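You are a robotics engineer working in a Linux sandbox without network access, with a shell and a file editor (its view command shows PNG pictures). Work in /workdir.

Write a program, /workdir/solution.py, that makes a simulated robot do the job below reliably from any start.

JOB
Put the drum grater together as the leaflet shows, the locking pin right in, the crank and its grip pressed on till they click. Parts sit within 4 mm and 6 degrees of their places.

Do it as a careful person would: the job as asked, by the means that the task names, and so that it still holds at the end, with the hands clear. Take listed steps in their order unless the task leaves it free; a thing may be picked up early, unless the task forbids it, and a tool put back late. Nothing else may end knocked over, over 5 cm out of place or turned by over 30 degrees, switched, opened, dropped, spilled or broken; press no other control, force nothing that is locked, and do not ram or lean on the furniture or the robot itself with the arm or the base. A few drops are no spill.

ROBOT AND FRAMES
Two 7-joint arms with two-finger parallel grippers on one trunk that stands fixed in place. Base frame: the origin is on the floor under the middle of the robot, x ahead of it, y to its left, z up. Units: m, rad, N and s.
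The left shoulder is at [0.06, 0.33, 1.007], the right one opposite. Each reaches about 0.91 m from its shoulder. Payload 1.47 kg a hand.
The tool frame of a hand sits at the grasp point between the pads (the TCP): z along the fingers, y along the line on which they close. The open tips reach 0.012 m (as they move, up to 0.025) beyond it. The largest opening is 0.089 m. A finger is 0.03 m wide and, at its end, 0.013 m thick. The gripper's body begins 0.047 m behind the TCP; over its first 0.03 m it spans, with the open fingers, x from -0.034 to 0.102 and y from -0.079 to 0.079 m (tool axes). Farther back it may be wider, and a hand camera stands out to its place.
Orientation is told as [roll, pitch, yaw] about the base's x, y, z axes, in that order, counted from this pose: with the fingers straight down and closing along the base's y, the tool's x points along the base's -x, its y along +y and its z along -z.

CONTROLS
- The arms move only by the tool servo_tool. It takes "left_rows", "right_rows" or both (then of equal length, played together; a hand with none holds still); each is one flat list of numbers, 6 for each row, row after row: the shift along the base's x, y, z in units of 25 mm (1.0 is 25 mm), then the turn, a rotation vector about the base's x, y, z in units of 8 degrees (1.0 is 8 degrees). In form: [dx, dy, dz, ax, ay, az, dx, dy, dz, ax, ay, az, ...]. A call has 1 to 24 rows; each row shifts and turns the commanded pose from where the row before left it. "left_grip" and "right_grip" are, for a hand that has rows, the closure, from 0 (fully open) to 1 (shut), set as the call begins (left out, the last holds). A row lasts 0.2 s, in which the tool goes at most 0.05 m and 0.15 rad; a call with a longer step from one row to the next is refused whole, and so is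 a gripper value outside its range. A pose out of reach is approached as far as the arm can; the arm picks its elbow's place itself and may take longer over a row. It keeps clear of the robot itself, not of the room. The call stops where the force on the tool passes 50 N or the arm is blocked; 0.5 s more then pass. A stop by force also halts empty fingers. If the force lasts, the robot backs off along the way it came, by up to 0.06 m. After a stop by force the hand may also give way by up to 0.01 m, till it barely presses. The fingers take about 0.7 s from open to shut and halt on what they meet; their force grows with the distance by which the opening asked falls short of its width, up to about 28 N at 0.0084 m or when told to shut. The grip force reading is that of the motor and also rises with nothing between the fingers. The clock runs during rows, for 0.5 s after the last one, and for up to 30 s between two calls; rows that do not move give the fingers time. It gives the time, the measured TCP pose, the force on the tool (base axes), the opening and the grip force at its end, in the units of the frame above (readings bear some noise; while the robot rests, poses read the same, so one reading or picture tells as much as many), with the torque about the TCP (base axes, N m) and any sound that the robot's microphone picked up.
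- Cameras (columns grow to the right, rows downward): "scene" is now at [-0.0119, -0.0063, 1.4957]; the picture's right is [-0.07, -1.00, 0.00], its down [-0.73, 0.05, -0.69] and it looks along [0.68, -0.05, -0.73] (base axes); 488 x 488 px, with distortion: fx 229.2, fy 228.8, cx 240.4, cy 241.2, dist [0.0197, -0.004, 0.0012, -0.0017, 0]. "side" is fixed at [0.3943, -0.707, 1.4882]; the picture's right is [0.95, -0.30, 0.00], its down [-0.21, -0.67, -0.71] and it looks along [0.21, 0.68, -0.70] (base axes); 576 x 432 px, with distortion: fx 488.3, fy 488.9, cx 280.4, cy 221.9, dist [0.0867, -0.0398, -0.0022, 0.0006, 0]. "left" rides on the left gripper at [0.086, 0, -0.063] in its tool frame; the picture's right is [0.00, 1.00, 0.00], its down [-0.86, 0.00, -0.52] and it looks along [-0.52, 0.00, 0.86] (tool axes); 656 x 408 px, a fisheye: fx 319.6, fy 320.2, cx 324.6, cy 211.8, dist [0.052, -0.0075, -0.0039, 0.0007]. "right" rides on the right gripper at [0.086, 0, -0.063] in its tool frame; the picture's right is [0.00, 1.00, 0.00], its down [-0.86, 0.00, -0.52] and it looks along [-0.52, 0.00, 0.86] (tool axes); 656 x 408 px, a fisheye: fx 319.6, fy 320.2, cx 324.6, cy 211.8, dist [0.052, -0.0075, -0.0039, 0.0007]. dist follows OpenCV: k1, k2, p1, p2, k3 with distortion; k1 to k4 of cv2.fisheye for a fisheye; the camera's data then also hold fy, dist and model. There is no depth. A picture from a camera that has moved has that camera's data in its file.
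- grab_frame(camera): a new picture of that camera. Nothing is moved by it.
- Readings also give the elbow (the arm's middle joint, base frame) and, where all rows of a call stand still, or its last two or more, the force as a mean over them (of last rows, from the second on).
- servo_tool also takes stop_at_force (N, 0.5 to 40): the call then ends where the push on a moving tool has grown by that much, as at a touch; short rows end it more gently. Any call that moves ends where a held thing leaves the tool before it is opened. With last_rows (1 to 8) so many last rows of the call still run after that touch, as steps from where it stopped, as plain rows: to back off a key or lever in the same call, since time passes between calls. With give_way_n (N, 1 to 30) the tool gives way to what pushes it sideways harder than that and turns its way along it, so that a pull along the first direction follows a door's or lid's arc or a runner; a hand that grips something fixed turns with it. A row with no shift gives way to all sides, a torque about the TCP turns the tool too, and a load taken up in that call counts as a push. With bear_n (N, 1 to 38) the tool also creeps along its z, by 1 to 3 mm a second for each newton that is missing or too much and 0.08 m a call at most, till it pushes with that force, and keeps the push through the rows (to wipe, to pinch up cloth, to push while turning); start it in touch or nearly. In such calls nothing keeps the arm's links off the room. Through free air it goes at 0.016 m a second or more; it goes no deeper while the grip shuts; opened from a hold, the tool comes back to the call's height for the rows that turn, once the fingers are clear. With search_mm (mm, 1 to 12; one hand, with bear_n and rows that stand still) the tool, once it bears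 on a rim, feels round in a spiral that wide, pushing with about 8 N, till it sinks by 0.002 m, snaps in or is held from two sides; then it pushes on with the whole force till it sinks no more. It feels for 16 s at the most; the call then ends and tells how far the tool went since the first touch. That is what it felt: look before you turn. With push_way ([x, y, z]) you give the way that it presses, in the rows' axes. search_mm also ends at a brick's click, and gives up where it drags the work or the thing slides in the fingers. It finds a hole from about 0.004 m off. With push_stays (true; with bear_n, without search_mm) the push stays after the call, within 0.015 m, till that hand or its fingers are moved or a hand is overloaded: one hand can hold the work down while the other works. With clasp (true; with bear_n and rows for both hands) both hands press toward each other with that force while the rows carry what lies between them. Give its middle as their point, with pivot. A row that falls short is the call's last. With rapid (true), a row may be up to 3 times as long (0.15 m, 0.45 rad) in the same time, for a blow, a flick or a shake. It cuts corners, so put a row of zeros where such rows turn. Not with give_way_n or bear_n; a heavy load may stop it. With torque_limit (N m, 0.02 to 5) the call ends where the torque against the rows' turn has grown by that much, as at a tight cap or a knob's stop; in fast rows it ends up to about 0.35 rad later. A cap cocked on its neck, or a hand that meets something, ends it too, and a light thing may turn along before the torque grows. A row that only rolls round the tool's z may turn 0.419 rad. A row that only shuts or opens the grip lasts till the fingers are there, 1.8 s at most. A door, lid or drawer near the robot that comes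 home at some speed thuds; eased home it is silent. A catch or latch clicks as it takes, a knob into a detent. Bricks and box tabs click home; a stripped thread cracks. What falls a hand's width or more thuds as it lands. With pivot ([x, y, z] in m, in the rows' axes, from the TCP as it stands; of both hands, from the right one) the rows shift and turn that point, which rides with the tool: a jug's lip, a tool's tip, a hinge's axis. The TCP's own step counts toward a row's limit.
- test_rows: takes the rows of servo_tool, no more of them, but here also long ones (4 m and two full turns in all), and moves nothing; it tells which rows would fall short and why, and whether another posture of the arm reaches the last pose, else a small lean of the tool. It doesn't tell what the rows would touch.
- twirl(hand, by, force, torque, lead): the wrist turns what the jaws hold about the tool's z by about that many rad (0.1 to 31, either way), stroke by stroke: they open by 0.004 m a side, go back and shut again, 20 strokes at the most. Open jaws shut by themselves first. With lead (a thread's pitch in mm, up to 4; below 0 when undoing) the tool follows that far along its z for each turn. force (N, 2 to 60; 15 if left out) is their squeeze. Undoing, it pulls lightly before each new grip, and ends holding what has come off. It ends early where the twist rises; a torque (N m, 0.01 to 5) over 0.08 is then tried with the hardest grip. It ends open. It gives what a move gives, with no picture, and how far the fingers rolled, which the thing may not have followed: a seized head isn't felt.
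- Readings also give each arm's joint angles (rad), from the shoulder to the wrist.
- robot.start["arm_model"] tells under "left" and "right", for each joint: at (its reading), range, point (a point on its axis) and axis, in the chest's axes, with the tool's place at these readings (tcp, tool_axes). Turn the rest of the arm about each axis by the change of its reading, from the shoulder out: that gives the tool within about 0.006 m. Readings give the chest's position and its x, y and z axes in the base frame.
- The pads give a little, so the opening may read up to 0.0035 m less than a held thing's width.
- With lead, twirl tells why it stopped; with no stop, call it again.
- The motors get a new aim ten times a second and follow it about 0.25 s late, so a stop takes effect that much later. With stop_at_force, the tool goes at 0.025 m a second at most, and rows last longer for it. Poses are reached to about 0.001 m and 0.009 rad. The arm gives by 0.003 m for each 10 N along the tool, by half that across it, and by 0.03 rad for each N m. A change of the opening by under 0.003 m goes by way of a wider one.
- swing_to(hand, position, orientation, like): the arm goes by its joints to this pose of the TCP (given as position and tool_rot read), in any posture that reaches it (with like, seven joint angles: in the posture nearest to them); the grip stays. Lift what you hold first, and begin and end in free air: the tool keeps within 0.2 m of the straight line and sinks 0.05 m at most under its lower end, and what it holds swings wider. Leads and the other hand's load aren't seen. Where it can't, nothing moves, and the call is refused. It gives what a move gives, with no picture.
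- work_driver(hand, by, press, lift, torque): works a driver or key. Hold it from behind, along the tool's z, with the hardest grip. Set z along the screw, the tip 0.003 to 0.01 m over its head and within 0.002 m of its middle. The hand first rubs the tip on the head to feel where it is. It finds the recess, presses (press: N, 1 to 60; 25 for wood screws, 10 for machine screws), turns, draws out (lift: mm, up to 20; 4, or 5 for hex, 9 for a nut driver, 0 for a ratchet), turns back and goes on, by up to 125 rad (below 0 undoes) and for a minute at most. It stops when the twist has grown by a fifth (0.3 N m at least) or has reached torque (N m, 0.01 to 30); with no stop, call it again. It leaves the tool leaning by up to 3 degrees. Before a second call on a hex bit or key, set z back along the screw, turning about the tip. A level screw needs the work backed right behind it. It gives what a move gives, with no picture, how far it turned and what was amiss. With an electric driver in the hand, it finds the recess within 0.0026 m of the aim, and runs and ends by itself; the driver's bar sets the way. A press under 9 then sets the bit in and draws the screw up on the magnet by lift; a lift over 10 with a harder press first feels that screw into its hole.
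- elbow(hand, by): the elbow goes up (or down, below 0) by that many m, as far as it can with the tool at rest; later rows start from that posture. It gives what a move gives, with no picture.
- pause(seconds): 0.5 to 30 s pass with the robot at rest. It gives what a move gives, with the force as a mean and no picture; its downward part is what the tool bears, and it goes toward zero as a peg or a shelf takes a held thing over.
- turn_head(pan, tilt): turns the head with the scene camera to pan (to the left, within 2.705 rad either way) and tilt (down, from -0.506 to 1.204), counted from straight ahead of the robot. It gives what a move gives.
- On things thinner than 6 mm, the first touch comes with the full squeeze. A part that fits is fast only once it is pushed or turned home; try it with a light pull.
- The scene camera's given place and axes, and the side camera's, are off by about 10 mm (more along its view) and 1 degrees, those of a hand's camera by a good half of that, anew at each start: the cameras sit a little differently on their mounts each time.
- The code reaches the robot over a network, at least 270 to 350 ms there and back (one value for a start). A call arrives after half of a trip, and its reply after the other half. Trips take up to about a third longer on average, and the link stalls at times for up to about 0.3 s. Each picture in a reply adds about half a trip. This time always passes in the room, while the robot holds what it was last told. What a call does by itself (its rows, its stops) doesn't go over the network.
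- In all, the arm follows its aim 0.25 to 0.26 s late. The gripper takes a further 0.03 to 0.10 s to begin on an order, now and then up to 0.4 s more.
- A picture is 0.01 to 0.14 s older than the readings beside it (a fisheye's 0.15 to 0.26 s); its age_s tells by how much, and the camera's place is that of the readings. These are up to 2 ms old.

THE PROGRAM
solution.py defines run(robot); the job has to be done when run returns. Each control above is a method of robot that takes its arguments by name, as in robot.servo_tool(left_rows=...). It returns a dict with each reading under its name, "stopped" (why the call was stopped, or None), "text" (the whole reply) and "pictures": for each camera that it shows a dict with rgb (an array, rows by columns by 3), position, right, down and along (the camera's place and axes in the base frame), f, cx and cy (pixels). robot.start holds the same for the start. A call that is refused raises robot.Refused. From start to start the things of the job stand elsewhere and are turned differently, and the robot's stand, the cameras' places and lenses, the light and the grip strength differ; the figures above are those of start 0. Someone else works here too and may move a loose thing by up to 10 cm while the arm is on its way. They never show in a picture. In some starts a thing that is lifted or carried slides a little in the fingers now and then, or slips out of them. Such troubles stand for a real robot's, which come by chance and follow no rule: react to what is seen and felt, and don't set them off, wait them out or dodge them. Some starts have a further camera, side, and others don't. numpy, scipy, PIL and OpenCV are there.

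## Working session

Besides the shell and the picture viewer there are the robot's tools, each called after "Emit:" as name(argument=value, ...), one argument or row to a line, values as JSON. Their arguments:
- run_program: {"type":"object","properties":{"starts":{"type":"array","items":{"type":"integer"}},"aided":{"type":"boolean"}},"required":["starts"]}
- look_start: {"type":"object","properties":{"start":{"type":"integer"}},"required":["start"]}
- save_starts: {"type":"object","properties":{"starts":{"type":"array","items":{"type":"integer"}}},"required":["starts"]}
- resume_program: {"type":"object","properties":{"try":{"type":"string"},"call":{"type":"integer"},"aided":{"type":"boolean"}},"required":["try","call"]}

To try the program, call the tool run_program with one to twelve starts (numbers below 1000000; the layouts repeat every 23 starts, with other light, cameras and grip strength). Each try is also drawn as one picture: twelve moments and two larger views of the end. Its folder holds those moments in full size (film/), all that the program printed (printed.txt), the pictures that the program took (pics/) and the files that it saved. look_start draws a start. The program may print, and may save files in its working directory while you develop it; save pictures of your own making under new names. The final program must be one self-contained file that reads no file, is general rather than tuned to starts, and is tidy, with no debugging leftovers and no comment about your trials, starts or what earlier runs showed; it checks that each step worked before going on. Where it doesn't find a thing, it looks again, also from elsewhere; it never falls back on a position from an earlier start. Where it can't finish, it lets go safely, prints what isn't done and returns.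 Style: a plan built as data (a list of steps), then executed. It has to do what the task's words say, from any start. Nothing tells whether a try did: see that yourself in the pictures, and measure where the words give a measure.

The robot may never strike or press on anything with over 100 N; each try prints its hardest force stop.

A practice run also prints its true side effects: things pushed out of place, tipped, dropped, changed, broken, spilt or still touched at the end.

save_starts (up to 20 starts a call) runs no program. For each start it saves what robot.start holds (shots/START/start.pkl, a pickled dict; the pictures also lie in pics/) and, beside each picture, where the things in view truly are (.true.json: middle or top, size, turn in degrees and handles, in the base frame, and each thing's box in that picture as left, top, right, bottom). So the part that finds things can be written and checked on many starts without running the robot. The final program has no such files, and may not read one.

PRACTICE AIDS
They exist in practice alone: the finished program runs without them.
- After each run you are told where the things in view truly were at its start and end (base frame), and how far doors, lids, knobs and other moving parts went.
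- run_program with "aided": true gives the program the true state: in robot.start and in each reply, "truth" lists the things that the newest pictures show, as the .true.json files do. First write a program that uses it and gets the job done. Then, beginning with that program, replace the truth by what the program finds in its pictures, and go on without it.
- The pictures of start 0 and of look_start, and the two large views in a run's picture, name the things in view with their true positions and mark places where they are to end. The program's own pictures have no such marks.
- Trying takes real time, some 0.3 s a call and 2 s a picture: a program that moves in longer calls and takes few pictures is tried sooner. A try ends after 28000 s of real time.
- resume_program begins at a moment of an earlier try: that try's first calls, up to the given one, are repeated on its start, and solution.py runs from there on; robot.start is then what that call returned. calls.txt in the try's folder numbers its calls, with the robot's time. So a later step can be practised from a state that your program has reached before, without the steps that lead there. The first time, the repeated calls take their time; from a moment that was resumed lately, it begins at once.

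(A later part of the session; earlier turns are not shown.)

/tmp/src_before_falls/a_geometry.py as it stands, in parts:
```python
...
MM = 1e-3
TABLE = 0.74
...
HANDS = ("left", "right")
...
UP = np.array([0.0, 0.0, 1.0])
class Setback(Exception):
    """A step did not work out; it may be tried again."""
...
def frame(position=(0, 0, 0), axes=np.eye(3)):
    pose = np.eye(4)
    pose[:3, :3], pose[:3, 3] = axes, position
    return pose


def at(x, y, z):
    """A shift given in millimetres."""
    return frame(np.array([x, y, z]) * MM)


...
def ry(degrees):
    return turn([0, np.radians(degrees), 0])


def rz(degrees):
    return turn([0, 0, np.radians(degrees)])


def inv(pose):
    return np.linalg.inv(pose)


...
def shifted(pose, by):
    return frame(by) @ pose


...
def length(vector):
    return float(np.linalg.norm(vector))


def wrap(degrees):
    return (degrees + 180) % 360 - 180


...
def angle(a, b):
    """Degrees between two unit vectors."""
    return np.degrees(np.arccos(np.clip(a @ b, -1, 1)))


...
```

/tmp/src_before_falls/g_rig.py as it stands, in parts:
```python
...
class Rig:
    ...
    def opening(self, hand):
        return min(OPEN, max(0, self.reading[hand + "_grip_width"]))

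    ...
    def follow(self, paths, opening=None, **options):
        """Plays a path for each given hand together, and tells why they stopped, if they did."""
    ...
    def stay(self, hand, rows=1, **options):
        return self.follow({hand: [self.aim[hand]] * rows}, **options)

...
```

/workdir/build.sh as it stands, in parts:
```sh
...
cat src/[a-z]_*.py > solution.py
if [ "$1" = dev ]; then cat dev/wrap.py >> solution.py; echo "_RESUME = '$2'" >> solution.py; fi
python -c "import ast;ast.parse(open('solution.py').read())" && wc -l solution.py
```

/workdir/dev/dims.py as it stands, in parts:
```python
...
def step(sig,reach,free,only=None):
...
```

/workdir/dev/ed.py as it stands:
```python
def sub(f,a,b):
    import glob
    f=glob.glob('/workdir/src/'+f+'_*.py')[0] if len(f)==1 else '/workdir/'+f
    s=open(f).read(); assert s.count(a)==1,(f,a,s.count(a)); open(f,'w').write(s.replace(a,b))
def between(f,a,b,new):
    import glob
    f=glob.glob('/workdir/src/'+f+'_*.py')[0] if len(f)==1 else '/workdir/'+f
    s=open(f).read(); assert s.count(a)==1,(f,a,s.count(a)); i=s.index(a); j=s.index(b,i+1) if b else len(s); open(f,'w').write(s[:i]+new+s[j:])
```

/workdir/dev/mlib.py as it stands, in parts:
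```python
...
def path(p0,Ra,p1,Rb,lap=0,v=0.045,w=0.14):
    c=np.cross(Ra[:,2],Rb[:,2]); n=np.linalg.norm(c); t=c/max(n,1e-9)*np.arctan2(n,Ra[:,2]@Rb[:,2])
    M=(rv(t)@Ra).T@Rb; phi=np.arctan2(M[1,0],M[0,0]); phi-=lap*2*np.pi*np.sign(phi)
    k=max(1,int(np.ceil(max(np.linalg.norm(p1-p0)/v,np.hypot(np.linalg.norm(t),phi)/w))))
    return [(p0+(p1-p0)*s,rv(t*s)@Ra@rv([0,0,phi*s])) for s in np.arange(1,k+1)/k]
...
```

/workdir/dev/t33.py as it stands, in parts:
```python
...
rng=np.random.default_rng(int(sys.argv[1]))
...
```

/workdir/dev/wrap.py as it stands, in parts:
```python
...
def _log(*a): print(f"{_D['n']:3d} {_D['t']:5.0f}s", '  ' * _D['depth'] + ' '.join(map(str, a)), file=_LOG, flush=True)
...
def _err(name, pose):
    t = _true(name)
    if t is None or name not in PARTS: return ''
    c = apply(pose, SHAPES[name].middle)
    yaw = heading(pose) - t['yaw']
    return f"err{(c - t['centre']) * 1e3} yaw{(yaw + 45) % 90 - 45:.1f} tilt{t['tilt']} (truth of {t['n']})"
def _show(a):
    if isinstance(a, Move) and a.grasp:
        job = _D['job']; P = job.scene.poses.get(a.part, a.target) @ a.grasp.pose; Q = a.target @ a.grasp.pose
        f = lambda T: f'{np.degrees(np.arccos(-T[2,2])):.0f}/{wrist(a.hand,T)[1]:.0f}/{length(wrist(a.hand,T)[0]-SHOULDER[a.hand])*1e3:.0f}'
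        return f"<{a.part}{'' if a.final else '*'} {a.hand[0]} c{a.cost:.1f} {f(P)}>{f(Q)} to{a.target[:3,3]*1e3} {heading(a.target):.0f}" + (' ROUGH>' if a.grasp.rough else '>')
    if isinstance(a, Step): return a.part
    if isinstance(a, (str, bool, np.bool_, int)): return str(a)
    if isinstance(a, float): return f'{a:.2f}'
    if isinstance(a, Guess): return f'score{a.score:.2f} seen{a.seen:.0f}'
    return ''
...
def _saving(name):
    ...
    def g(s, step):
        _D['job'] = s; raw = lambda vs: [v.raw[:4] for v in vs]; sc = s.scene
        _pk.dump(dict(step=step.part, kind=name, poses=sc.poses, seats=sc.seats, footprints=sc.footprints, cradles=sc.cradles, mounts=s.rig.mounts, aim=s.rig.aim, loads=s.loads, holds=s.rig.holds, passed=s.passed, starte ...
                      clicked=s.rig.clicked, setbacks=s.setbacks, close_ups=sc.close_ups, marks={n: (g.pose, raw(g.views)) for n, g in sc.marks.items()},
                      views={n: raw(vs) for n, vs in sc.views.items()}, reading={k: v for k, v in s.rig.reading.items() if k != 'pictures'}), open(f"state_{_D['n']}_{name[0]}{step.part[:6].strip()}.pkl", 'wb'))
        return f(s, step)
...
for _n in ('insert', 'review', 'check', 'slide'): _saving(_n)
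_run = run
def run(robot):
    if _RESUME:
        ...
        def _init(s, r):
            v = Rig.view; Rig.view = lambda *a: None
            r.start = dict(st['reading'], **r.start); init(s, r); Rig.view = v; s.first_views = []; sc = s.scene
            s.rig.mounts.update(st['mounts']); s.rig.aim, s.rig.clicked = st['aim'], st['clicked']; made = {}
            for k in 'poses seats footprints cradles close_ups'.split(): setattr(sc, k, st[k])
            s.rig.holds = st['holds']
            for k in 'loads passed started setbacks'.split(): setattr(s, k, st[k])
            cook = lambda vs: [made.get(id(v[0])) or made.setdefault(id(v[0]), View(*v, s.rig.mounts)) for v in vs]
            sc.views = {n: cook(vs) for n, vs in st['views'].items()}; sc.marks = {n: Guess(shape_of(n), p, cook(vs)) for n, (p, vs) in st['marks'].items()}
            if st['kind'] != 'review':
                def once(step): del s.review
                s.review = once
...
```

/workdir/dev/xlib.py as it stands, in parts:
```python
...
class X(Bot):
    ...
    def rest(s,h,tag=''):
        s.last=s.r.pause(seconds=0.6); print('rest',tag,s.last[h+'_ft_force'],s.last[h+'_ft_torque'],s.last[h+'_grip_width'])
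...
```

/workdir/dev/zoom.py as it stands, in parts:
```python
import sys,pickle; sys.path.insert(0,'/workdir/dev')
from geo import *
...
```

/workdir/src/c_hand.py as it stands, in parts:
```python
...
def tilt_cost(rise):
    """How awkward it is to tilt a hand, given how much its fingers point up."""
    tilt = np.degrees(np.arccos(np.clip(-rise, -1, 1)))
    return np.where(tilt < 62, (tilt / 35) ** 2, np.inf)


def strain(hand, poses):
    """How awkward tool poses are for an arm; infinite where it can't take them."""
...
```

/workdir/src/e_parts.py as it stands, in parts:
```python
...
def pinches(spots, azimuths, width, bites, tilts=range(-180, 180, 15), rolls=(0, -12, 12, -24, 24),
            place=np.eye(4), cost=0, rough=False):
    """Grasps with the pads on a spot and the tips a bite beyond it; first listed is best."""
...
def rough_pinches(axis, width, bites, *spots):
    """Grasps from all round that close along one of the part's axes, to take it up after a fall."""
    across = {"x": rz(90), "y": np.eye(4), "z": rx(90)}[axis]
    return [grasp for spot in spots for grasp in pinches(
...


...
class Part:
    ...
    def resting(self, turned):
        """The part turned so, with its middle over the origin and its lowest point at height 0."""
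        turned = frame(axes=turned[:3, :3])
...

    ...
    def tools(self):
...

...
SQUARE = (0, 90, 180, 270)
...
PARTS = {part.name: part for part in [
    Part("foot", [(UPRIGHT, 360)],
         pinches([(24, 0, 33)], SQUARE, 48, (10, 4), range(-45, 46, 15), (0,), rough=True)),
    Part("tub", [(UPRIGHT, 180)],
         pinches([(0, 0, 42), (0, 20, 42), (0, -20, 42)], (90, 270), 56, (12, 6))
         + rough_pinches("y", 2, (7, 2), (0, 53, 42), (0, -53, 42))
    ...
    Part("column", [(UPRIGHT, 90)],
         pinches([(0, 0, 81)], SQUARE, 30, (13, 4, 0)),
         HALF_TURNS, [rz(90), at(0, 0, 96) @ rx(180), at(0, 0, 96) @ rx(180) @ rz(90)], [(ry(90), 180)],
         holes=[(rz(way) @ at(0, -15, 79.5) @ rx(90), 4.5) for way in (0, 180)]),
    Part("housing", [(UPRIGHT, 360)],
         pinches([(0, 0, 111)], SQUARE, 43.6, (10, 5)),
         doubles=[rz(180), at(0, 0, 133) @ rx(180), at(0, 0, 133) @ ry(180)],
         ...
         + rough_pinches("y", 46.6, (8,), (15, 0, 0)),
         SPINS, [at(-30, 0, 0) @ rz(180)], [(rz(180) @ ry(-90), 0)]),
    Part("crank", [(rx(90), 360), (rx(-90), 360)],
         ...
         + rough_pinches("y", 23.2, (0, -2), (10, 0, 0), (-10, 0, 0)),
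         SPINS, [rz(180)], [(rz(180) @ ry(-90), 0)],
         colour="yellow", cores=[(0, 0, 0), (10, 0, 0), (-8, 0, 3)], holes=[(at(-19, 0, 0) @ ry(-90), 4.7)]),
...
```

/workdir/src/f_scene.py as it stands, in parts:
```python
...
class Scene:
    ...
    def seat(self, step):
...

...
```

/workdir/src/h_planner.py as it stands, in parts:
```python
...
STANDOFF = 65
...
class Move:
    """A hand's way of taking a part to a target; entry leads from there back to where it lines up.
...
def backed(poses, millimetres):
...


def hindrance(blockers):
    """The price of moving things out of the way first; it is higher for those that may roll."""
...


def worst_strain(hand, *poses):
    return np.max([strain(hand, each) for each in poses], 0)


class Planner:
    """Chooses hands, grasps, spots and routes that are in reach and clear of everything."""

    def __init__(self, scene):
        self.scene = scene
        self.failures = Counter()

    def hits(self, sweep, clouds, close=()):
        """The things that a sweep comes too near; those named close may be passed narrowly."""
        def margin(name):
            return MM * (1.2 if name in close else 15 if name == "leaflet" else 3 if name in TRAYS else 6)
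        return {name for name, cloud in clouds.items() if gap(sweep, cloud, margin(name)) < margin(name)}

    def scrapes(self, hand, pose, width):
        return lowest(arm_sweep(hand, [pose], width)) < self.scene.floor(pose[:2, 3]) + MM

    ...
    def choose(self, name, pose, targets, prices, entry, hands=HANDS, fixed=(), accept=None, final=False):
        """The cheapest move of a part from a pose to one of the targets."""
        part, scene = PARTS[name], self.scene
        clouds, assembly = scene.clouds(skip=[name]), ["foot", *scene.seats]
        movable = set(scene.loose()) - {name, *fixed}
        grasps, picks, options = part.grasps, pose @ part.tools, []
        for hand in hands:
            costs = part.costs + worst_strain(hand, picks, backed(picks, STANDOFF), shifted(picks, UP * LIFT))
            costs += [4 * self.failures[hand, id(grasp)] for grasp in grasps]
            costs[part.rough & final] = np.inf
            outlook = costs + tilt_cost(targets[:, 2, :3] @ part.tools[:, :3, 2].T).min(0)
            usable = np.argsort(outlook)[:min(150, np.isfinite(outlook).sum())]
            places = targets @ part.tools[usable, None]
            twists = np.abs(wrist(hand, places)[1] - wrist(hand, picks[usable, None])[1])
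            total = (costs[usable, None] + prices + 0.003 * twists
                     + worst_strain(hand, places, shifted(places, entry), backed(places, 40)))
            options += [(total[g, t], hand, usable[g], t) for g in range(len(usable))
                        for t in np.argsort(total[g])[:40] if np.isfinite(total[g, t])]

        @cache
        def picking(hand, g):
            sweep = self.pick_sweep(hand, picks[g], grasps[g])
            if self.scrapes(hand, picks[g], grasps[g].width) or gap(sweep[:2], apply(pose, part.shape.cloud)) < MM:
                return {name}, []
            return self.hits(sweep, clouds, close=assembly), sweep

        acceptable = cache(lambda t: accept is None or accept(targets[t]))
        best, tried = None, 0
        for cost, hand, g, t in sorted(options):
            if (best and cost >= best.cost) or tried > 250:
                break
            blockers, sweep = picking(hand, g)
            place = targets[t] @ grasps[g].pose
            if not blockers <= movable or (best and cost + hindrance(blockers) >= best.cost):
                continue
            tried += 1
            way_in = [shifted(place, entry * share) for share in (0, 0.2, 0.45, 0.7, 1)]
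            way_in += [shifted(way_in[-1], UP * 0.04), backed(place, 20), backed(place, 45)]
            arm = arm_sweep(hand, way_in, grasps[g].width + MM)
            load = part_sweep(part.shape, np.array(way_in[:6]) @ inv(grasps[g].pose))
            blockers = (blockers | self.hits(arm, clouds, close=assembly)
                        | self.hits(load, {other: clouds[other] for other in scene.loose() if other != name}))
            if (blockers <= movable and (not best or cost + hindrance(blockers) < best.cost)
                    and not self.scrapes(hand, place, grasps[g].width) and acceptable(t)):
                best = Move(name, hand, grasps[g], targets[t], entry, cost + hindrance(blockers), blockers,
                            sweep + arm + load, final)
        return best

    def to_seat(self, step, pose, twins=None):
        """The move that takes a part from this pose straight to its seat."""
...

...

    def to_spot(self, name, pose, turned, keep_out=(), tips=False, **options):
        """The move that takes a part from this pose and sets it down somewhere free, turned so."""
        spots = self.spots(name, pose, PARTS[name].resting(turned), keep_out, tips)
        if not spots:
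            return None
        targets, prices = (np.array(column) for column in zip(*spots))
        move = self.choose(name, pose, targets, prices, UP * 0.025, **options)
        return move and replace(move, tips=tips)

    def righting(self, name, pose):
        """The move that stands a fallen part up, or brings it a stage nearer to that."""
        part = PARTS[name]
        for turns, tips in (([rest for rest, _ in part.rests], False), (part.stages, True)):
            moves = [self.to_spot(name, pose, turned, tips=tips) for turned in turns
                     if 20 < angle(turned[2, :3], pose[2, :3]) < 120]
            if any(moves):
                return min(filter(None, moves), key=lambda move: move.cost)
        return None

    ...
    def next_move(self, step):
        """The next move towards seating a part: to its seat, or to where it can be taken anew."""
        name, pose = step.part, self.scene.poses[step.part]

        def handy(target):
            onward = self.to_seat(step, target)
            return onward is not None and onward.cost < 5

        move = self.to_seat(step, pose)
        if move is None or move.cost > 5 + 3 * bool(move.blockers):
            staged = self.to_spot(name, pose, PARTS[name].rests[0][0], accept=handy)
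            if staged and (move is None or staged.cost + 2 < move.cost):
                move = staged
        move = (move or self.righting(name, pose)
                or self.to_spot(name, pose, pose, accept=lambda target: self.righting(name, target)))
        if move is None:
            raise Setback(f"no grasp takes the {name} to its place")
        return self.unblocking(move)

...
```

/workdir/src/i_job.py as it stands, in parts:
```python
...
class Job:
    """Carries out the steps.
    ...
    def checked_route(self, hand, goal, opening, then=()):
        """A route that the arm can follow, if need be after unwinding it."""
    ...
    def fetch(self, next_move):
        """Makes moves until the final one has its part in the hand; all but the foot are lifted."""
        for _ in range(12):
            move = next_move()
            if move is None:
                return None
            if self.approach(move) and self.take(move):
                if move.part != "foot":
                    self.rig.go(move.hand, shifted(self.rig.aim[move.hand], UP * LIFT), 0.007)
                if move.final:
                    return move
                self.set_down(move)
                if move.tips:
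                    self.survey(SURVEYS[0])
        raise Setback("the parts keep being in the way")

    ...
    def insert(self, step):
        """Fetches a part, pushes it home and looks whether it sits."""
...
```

```bash
cd /workdir; cat > /tmp/p2.py <<'E'
import sys; sys.path.insert(0,'/workdir/dev')
from ed import *
sub('e','[at(-30, 0, 0) @ rz(180)], [(rz(180) @ ry(-90), 0)])','[at(-30, 0, 0) @ rz(180)], [(ry(-90), 0)])')
sub('e','[rz(180)], [(rz(180) @ ry(-90), 0)],','[rz(180)], [(ry(-90), 0)],')
sub('e','pinches([(0, 0, 111)], SQUARE, 43.6, (10, 5)),','pinches([(0, 0, 111), (0, 0, 115)], SQUARE, 43.6, (10, 5)),')
sub('h','''def worst_strain(hand, *poses):
    return np.max([strain(hand, each) for each in poses], 0)
''','''def worst_strain(hand, *poses):
    return np.max([strain(hand, each) for each in poses], 0)


def cheapest(costs, count):
    return np.argsort(costs)[:min(count, np.isfinite(costs).sum())]


def prospects(part, poses, goals, hands, final):
    """About what it costs to take a part on from each of these poses to the best of the goals."""
    best = np.full(len(poses), np.inf)
    for hand in hands:
        costs = np.where(part.rough & final, np.inf, part.costs + strain(hand, goals[:, None] @ part.tools).min(0))
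        usable = cheapest(costs + tilt_cost(part.tools[:, :3, 2] @ poses[0, 2, :3]), 40)
        picks = poses[:, None] @ part.tools[usable]
        costs = costs[usable] + worst_strain(hand, picks, backed(picks, STANDOFF))
        best = np.minimum(best, costs.min(1, initial=np.inf))
    return best
''')
sub('h','''            outlook = costs + tilt_cost(targets[:, 2, :3] @ part.tools[:, :3, 2].T).min(0)
            usable = np.argsort(outlook)[:min(150, np.isfinite(outlook).sum())]
''','''            usable = cheapest(costs + tilt_cost(targets[:, 2, :3] @ part.tools[:, :3, 2].T).min(0), 150)
''')
sub('h','''            options += [(total[g, t], hand, usable[g], t) for g in range(len(usable))
                        for t in np.argsort(total[g])[:40] if np.isfinite(total[g, t])]''',
'''            options += [(total[g, t], hand, usable[g], t) for g in range(len(usable)) for t in cheapest(total[g], 60)]''')
sub('h','''        acceptable = cache(lambda t: accept is None or accept(targets[t]))
        best, tried = None, 0
''','''        best, tried, refused = None, 0, set()
''')
sub('h','''            if not blockers <= movable or (best and''','''            if t in refused or not blockers <= movable or (best and''')
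sub('h','''            if (blockers <= movable and (not best or cost + hindrance(blockers) < best.cost)
                    and not self.scrapes(hand, place, grasps[g].width) and acceptable(t)):
                best = Move(name, hand, grasps[g], targets[t], entry, cost + hindrance(blockers), blockers,
                            sweep + arm + load, final)
''','''            if (not blockers <= movable or (best and cost + hindrance(blockers) >= best.cost)
                    or self.scrapes(hand, place, grasps[g].width)):
                continue
            if accept and not accept(targets[t]):
                refused.add(t)
                tried += 5
                continue
            best = Move(name, hand, grasps[g], targets[t], entry, cost + hindrance(blockers), blockers,
                        sweep + arm + load, final)
''')
sub('h','tried > 250','tried > 400')
sub('h','''            if len(found) < 30 and all(length(spot - other) > 0.03 for other, _ in found) \\
''','''            if len(found) < 50 and all(length(spot - other) > 0.025 + len(found) * MM for other, _ in found) \\
''')
between('h','''    def to_spot(self''','''    def righting(''','''    def to_spot(self, name, pose, turned, keep_out=(), tips=False, onward=None, **options):
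        """The move that takes a part from this pose and sets it down somewhere free, turned so.

        onward: the goals that it is to go on to from there, the hands for that, and whether that is final.
        """
        spots = self.spots(name, pose, PARTS[name].resting(turned), keep_out, tips)
        if not spots:
            return None
        targets, prices = (np.array(column) for column in zip(*spots))
        if onward:
            prices += prospects(PARTS[name], targets, *onward)
        move = self.choose(name, pose, targets, prices, UP * 0.025, **options)
        return move and replace(move, tips=tips)

''')
between('h','''        name, pose = step.part, self.scene.poses[step.part]
''','''        if move is None:
            raise Setback(f"no grasp''','''        name, part, pose = step.part, PARTS[step.part], self.scene.poses[step.part]
        move, rests = self.to_seat(step, pose), [rest for rest, _ in part.rests]

        def handy(target):
            onward = self.to_seat(step, target)
            return onward is not None and onward.cost < (5 if move else 9)

        if move is None or move.cost > 5 + 3 * bool(move.blockers):
            staged = self.to_spot(name, pose, max(rests, key=lambda rest: rest[2, :3] @ pose[2, :3]), accept=handy,
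                                  onward=(self.scene.seat(step) @ np.array(part.twins), step.hands, True))
            if staged and (move is None or staged.cost < move.cost):
                move = staged
        turns = [turned for turned in (*rests, *part.stages) if angle(turned[2, :3], pose[2, :3]) > 20]
        if move is None and turns:
            goals = np.array([frame([0.55, y, TABLE]) @ rz(yaw) @ part.resting(turned)
                              for turned in turns for y in (-0.25, 0.25) for yaw in SQUARE])
            move = self.righting(name, pose) or self.to_spot(
                name, pose, pose, onward=(goals, HANDS, False), accept=lambda target: self.righting(name, target))
''')
E
python /tmp/p2.py; cd dev; (timeout 550 python t33.py 1 tub column housing drum > /tmp/o1.txt 2>&1 & timeout 550 python t33.py 2 crank grip hopper pusher > /tmp/o2.txt 2>&1; wait); cat /tmp/o1.txt /tmp/o2.txt
```

```text
tub [-1.  0. -0.] [714.  31.] 3s tub*T l c8 45>45 up[ 0.  1. -0.] | tub r c5 47>45 up[0. 0. 1.]
tub [-1.  0. -0.] [674. 282.] 2s tub*T l c8 30>60 up[ 0. -1. -0.] | tub l c4 47>45 up[-0. -0.  1.]
tub [-1.  0. -0.] [744.   8.] 6s tub*T l c7 45>45 up[ 0. -1. -0.] | tub l c5 47>45 up[ 0. -0.  1.]
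tub [ 0.  0. -1.] [ 714. -282.] 1s tub*T r c7 45>43 up[ 0.  1. -0.] | tub r c6 32>60 up[0. 0. 1.]
tub [ 0.  0. -1.] [ 725. -247.] 1s tub*T r c7 45>43 up[ 0.  1. -0.] | tub*T r c15 39>53 up[-0.5  0.   0.9] | tub r c2 15>15 up[0. 0. 1.]
tub [ 0.  0. -1.] [ 692. -257.] 5s pus* r c3 15>15 up[ 0. -0.  1.] | tub*T r c7 45>43 up[ 0. -1. -0.] | tub* r c7 2>2 up[ 0. -1. -0.] | tub r c6 47>45 up[0. 0. 1.]
tub [ 0.  1. -0.] [671. 248.] 1s tub* l c7 2>2 up[ 0.  1. -0.] | tub l c4 47>45 up[0. 0. 1.]
tub [ 0.  1. -0.] [ 725. -164.] 0s tub r c5 47>45 up[0. 0. 1.]
tub [ 0.  1. -0.] [583. -95.] 0s tub l c4 47>45 up[-0.  0.  1.]
column [-1.  0.  0.] [ 664. -373.] 1s col r c7 30>60 up[0. 0. 1.]
column [-1.  0.  0.] [ 650. -273.] 5s col* r c7 0>0 up[-1.  0.  0.] | hou* r c4 15>15 up[-0. -0.  1.] | col r c6 30>60 up[0. 0. 1.]
column [-1.  0.  0.] [ 701. -179.] 1s FAIL no grasp takes the column to its place
housing [0.  1.  0.1] [ 781. -120.] 1s hou* r c8 39>45 up[0. 0. 1.] | hou r c2 15>15 up[0. 0. 1.]
housing [0.  1.  0.1] [ 750. -223.] 4s hou* r c14 13>13 up[0.  1.  0.1] | hop* r c4 15>15 up[-0. -0.  1.] | hou* r c6 39>45 up[0. 0. 1.] | hou r c2 0>0 up[0. 0. 1.]
housing [0.  1.  0.1] [742.  14.] 3s hou* r c15 24>24 up[0.  1.  0.1] | hou* r c6 39>45 up[0. 0. 1.] | hou r c2 0>0 up[0. 0. 1.]
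housing [ 0.   1.  -0.1] [ 677. -105.] 1s hou* l c14 38>61 up[0. 0. 1.] | hou l c1 0>0 up[0. 0. 1.]
housing [ 0.   1.  -0.1] [ 579. -199.] 3s hou* r c8 6>6 up[ 0.   1.  -0.1] | hou* r c6 51>45 up[0. 0. 1.] | hou r c2 0>0 up[-0. -0.  1.]
housing [ 0.   1.  -0.1] [777. -43.] 1s hou* l c8 36>60 up[0. 0. 1.] | hou l c1 0>0 up[0. 0. 1.]
housing [-1.  0.  0.] [ 732. -172.] 1s hou* l c14 46>46 up[0. 0. 1.] | hou l c2 0>0 up[0. 0. 1.]
housing [-1.  0.  0.] [ 785. -333.] 1s hou* r c7 45>45 up[0. 0. 1.] | hou r c2 0>0 up[0. 0. 1.]
housing [-1.  0.  0.] [761.   2.] 4s FAIL no grasp takes the housing to its place
drum [1. 0. 0.] [732.  85.] 1s dru* l c10 30>60 up[0. 0. 1.] | dru l c2 0>0 up[0. 0. 1.]
drum [1. 0. 0.] [715. 165.] 1s dru* l c9 45>45 up[0. 0. 1.] | dru l c2 0>0 up[0. 0. 1.]
drum [1. 0. 0.] [715. 338.] 1s dru* l c9 60>30 up[0. 0. 1.] | dru l c1 0>0 up[0. 0. 1.]
crank [1.  0.  0.2] [554. 251.] 0s cra* l c8 46>45 up[0. 1. 0.] | cra r c2 15>5 up[ 0.   0.9 -0.3]
crank [1.  0.  0.2] [ 469. -180.] 17s hop* r c2 0>0 up[0. 0. 1.] | pus* r c1 0>0 up[ 0. -0.  1.] | cra* r c8 46>45 up[0. 1. 0.] | cra r c1 15>5 up[ 0.   0.9 -0.3]
crank [1.  0.  0.2] [689. -87.] 11s cra* l c11 19>19 up[1.  0.  0.2] | cra* l c8 46>45 up[0. 1. 0.] | cra r c3 15>5 up[ 0.   0.9 -0.3]
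crank [-1.   0.  -0.3] [615. 155.] 0s cra* l c10 61>30 up[0. 1. 0.] | cra r c3 15>5 up[-0.   0.9 -0.3]
crank [-1.   0.  -0.3] [740.  -2.] 50s cra* r c11 17>17 up[-1.   0.  -0.3] | cra* r c7 61>30 up[ 0. -1.  0.] | cra r c2 15>5 up[ 0.  -1.  -0.2]
crank [-1.   0.  -0.3] [610. 318.] 3s cra* l c7 61>30 up[ 0. -1.  0.] | cra* l c6 0>0 up[ 0. -1.  0.] | cra r c3 15>5 up[ 0.  -1.  -0.2]
grip [1. 0. 0.] [791.  74.] 3s gri* l c10 60>30 up[0. 0. 1.] | gri r c2 15>15 up[0. 0. 1.]
grip [1. 0. 0.] [626. 350.] 2s gri* l c10 60>30 up[0. 0. 1.] | gri r c3 15>15 up[0. 0. 1.]
grip [1. 0. 0.] [684. 323.] 1s gri* l c10 60>30 up[0. 0. 1.] | gri r c3 15>15 up[0. 0. 1.]
hopper [ 0.  0. -1.] [732. 259.] 1s hop*T l c9 60>45 up[1.  0.  0.3] | hop l c2 15>15 up[0. 0. 1.]
hopper [ 0.  0. -1.] [646. 171.] 10s hop*T l c10 60>45 up[1.  0.  0.3] | hop l c2 15>15 up[0. 0. 1.]
hopper [ 0.  0. -1.] [ 642. -169.] 14s hop* r c8 0>0 up[ 0.  0. -1.] | hop*T r c8 60>45 up[-1.   0.   0.3] | hop r c1 0>0 up[ 0. -0.  1.]
hopper [ 0.   1.  -0.1] [767. 137.] 14s hop* l c9 10>10 up[ 0.   1.  -0.1] | hop*T l c6 35>30 up[0.  0.5 0.9] | hop l c1 15>15 up[0. 0. 1.]
hopper [ 0.   1.  -0.1] [ 694. -330.] 9s hop*T r c6 20>45 up[0.  0.5 0.9] | hop r c2 15>15 up[0. 0. 1.]
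hopper [ 0.   1.  -0.1] [669. 154.] 15s hop*T l c6 35>30 up[0.  0.5 0.9] | hop l c3 15>15 up[ 0. -0.  1.]
pusher [-1.  0.  0.] [ 534. -277.] 0s pus r c5 45>45 up[0. 0. 1.]
pusher [-1.  0.  0.] [708. 306.] 3s pus* l c6 0>0 up[-1.  0.  0.] | pus l c5 30>60 up[0. 0. 1.]
pusher [-1.  0.  0.] [ 787. -389.] 3s pus* r c14 6>6 up[-1.  0.  0.] | pus r c5 30>60 up[0. 0. 1.]
```

```bash
cd /workdir; cat > /tmp/p3.py <<'E'
import sys; sys.path.insert(0,'/workdir/dev')
from ed import *
sub('e','''         pinches([(0, 0, 81)], SQUARE, 30, (13, 4, 0)),''','''         pinches([(0, 0, 81)], SQUARE, 30, (13, 4, 0))
         + [grasp for axis in "xy" for grasp in rough_pinches(axis, 30, (8, 2), (0, 0, 48), (0, 0, 15))],''')
sub('e','''SQUARE, 43.6, (10, 5)),''','''SQUARE, 43.6, (10, 5))
         + rough_pinches("x", 41, (8,), (0, 0, 16))
         + rough_pinches("y", 59.4, (10,), (26, 0, 66.5), (-26, 0, 66.5)),''')
sub('dev/wrap.py','''_run = run
''','''_carry = Job.carry
def _dropping(s, move):
    todo = _D.setdefault('drops', list(_DROPS.get(_os.getcwd().split('start')[-1], [])))
    if not (move.final and move.part in todo): return _carry(s, move)
    todo.remove(move.part); hand = move.hand; goal = move.target @ inv(s.loads[hand][1])
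    poses = s.checked_route(hand, shifted(goal, move.entry), 0, [goal]); rng = np.random.default_rng(_D['n'])
    k = max(1, int(len(poses) * rng.uniform(0.15, 0.7))); s.rig.follow({hand: poses[:k]})
    _log('FORCED DROP', move.part, 'at', (s.rig.aim[hand] @ s.loads[hand][1])[:3, 3] * 1e3)
    s.rig.follow({hand: poses[k:k + 3]}, s.rig.opening(hand) + 0.012); s.rig.stay(hand, opening=0)
Job.carry = _dropping
_DROPS = eval(open('/workdir/dev/drops.txt').read())
_run = run
''')
sub('dev/wrap.py',"passed=s.passed,","passed=s.passed, handled=sc.handled,")
sub('dev/wrap.py',"'poses seats footprints cradles close_ups'","'poses seats footprints cradles close_ups handled'")
sub('dev/wrap.py','''f"<{a.part}{'' if a.final else '*'} {a.hand[0]}''','''f"<{a.part}{'' if a.final else '*'}{'T' if a.tips else ''} {a.hand[0]}''')
sub('dev/wrap.py','''yaw{(yaw + 45) % 90 - 45:.1f} tilt{t['tilt']}''','''yaw{(yaw + 45) % 90 - 45:.1f} up{pose[2, :3] * 10} tilt{t['tilt']}''')
E
python /tmp/p3.py; cat > dev/drops.txt <<'E'
{'66':['tub','crank','hopper'],'67':['column','grip','pusher'],'68':['housing','drum','hopper'],'69':['pin','crank','pusher'],'70':[]}
E
cd dev; (timeout 250 python t33.py 1 column housing > /tmp/o1.txt 2>&1 & timeout 550 python t15.py $(seq 23 45) > /tmp/o2.txt 2>&1; wait); cat /tmp/o1.txt /tmp/o2.txt; cat t14.py
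```

```text
column [-1.  0.  0.] [714.  31.] 1s col* l c7 30>60 up[0. 0. 1.] | col l c1 0>0 up[0. 0. 1.]
column [-1.  0.  0.] [674. 282.] 6s FAIL the drum is in the way of the column and can't be moved
column [-1.  0.  0.] [744.   8.] 1s col r c5 45>45 up[-0.  0.  1.]
housing [0.  1.  0.1] [676. 176.] 1s hou* l c6 39>45 up[0. 0. 1.] | hou l c1 0>0 up[0. 0. 1.]
housing [0.  1.  0.1] [763. -62.] 1s hou* l c7 39>45 up[0. 0. 1.] | hou r c2 15>15 up[0. 0. 1.]
housing [0.  1.  0.1] [704. 123.] 1s hou* l c13 41>46 up[0. 0. 1.] | hou l c2 0>0 up[0. 0. 1.]
housing [ 0.   1.  -0.1] [732. 104.] 4s hou* l c11 9>9 up[ 0.   1.  -0.1] | hou* r c14 52>46 up[0. 0. 1.] | hou r c2 0>0 up[0. 0. 1.]
housing [ 0.   1.  -0.1] [551. 225.] 1s hou* l c8 36>60 up[0. 0. 1.] | hou l c2 15>15 up[ 0. -0.  1.]
housing [ 0.   1.  -0.1] [ 525. -260.] 0s hou* r c6 51>45 up[0. 0. 1.] | hou r c1 0>0 up[0. 0. 1.]
housing [-1.  0.  0.] [742.  14.] 2s hou* r c11 30>30 up[-1.  0.  0.] | hou* r c6 45>45 up[0. 0. 1.] | hou r c2 0>0 up[0. 0. 1.]
housing [-1.  0.  0.] [704. -13.] 1s hou r c7 45>45 up[-0. -0.  1.]
housing [-1.  0.  0.] [781. 243.] 0s hou l c5 45>45 up[-0. -0.  1.]
0 13s foo r c10.1 0/39/603>0/-60/572 [[0.6 0. ] -90 36 ] | tub* l c9.0 30/-1/586>30/67/551 ROUGH | hou* l c7.8 45/-1/615>45/44/292
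1 5s foo r c10.7 0/-150/555>0/23/557 [[ 0.6 -0.1] -90 41 ] | tub* l c9.5 30/-1/593>30/55/607 ROUGH | hou r c6.0 45/-54/635>45/35/415
2 5s foo r c8.8 0/-48/581>0/118/512 [[ 0.6 -0. ] -90 38 ] | hou r c4.9 45/124/611>45/105/463
3 5s foo r c9.9 0/56/627>0/118/515 [[ 0.6 -0. ] -90 19 ]
4 4s foo r c8.6 0/100/522>0/116/480 [[ 0.6 -0.1] -90 14 ] | tub r c4.1 30/-51/636>30/45/424
5 4s foo r c8.1 0/95/476>0/-60/458 [[ 0.5 -0. ] -90 36 ]
6 5s foo l c7.8 0/18/542>0/-56/529 [[0.6 0. ] -90 19 ] | pus* r c1.2 0/-131/394>0/-134/464
7 7s foo r c8.7 0/-145/476>0/28/467 [[ 0.5 -0.1] -90 40 ] | pus* r c1.2 0/-49/482>0/-44/368 | hop r c4.5 30/-74/640>30/-70/446
8 19s foo r c9.1 15/-27/596>15/-21/443 ROUGH [[ 0.6 -0. ] -132 23 pinch] | foo r c8.2 0/72/504>0/28/515 [[ 0.6 -0. ] -90 12 ] | cra* r c4.9 0/-98/445>0/-58/528 ROUGH | pus* r c1.2 0/-91/458>0/-81/465
9 13s foo r c9.2 0/114/542>0/38/510 [[ 0.6 -0. ] -100 23 ] | hou* l c9.1 45/27/641>45/31/380
10 4s foo r c8.2 0/113/486>0/27/487 [[ 0.6 -0. ] -90 22 ] | tub r c4.2 30/-45/625>30/47/418 | hop* r c1.2 0/-12/444>0/-1/485
11 3s 
12 5s cra* r c3.6 0/178/405>0/149/389 | pus* r c1.1 0/-18/472>0/-18/501
13 4s foo r c8.7 0/145/487>0/25/475 [[ 0.6 -0.1] -90 29 ]
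14 7s foo r c8.9 0/103/591>0/117/532 [[ 0.6 -0. ] -90 11 ] | hou* r c3.7 15/23/598>15/24/513
15 39s foo l c10.0 15/-23/588>15/-14/504 ROUGH [[0.6 0.1] -38 18 pinch] | foo l c9.7 0/78/567>0/28/582 [[0.6 0. ] -90 14 ] | hou l c6.2 45/60/638>45/-74/527 | hop r c4.9 30/74/639>30/-65/563
16 18s col* l c1.0 0/144/419>0/138/392 | foo l c10.1 0/119/634>0/33/523 [[0.6 0. ] -90 48 ]
17 4s foo l c7.5 0/-135/450>0/-55/483 [[0.5 0. ] -90 20 ] | pin* l c3.4 0/5/341>0/40/320
18 2s 
19 2s 
20 3s foo l c8.8 0/-135/565>0/34/530 [[0.6 0. ] -90 37 ] | tub* l c6.4 15/-5/577>15/-47/548 ROUGH
21 5s foo r c7.9 0/97/511>0/-58/493 [[ 0.5 -0. ] -90 35 ] | pus* r c1.2 0/-49/430>0/-60/345
22 82s col* l c1.5 0/51/550>0/60/403 | hou* r c1.1 0/11/427>0/-0/404 | foo r c10.0 30/-0/586>30/9/393 ROUGH [[ 0.6 -0.1] 20 28 pinch] | foo r c8.6 0/6/509>0/115/475 [[ 0.6 -0.1] -90 27 ]
from vis import *
def err(n,P,x):
    part=PARTS.get(n); tw=part.twins if part else HALF_TURNS
    b=min((x@t for t in tw),key=lambda y:apart(P,y)[1]); return (P-b)[:3,3]*1e3,apart(P,b)[1]
if __name__=='__main__':
  for s in map(int,sys.argv[1:]):
    L=loadlog(s); M,V=getviews(L); X=truths(L); t=time.time(); S=Scene(M); S.take_in(V); A=S.atlas(V); out=[]
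    for n in PARTS:
        if n!='foot' and not S.find(n,A): out.append('MISSING '+n)
    S.calibrate(V)
    for n in PARTS:
        if n in S.poses:
            e,a=err(n,S.poses[n],X[n]); out.append(f'{n[:3]} {e[0]:.1f} {e[1]:.1f}'+(f' z{e[2]:.1f}' if abs(e[2])>1.2 else '')+(f' A{a:.0f}' if a>2.5 else ''))
    h=[hollowness(PARTS[n],S.poses[n],V)-hollowness(PARTS[n],S.poses[n]@PARTS[n].double,V) for n in ('column','grip') if n in S.poses]
    print(s,f'{time.time()-t:.0f}s','|'.join(out),np.round(h),flush=True); pickle.dump((S.poses,S.footprints,S.cradles,M),open(f'/tmp/scene{s}.pkl','wb'))
```

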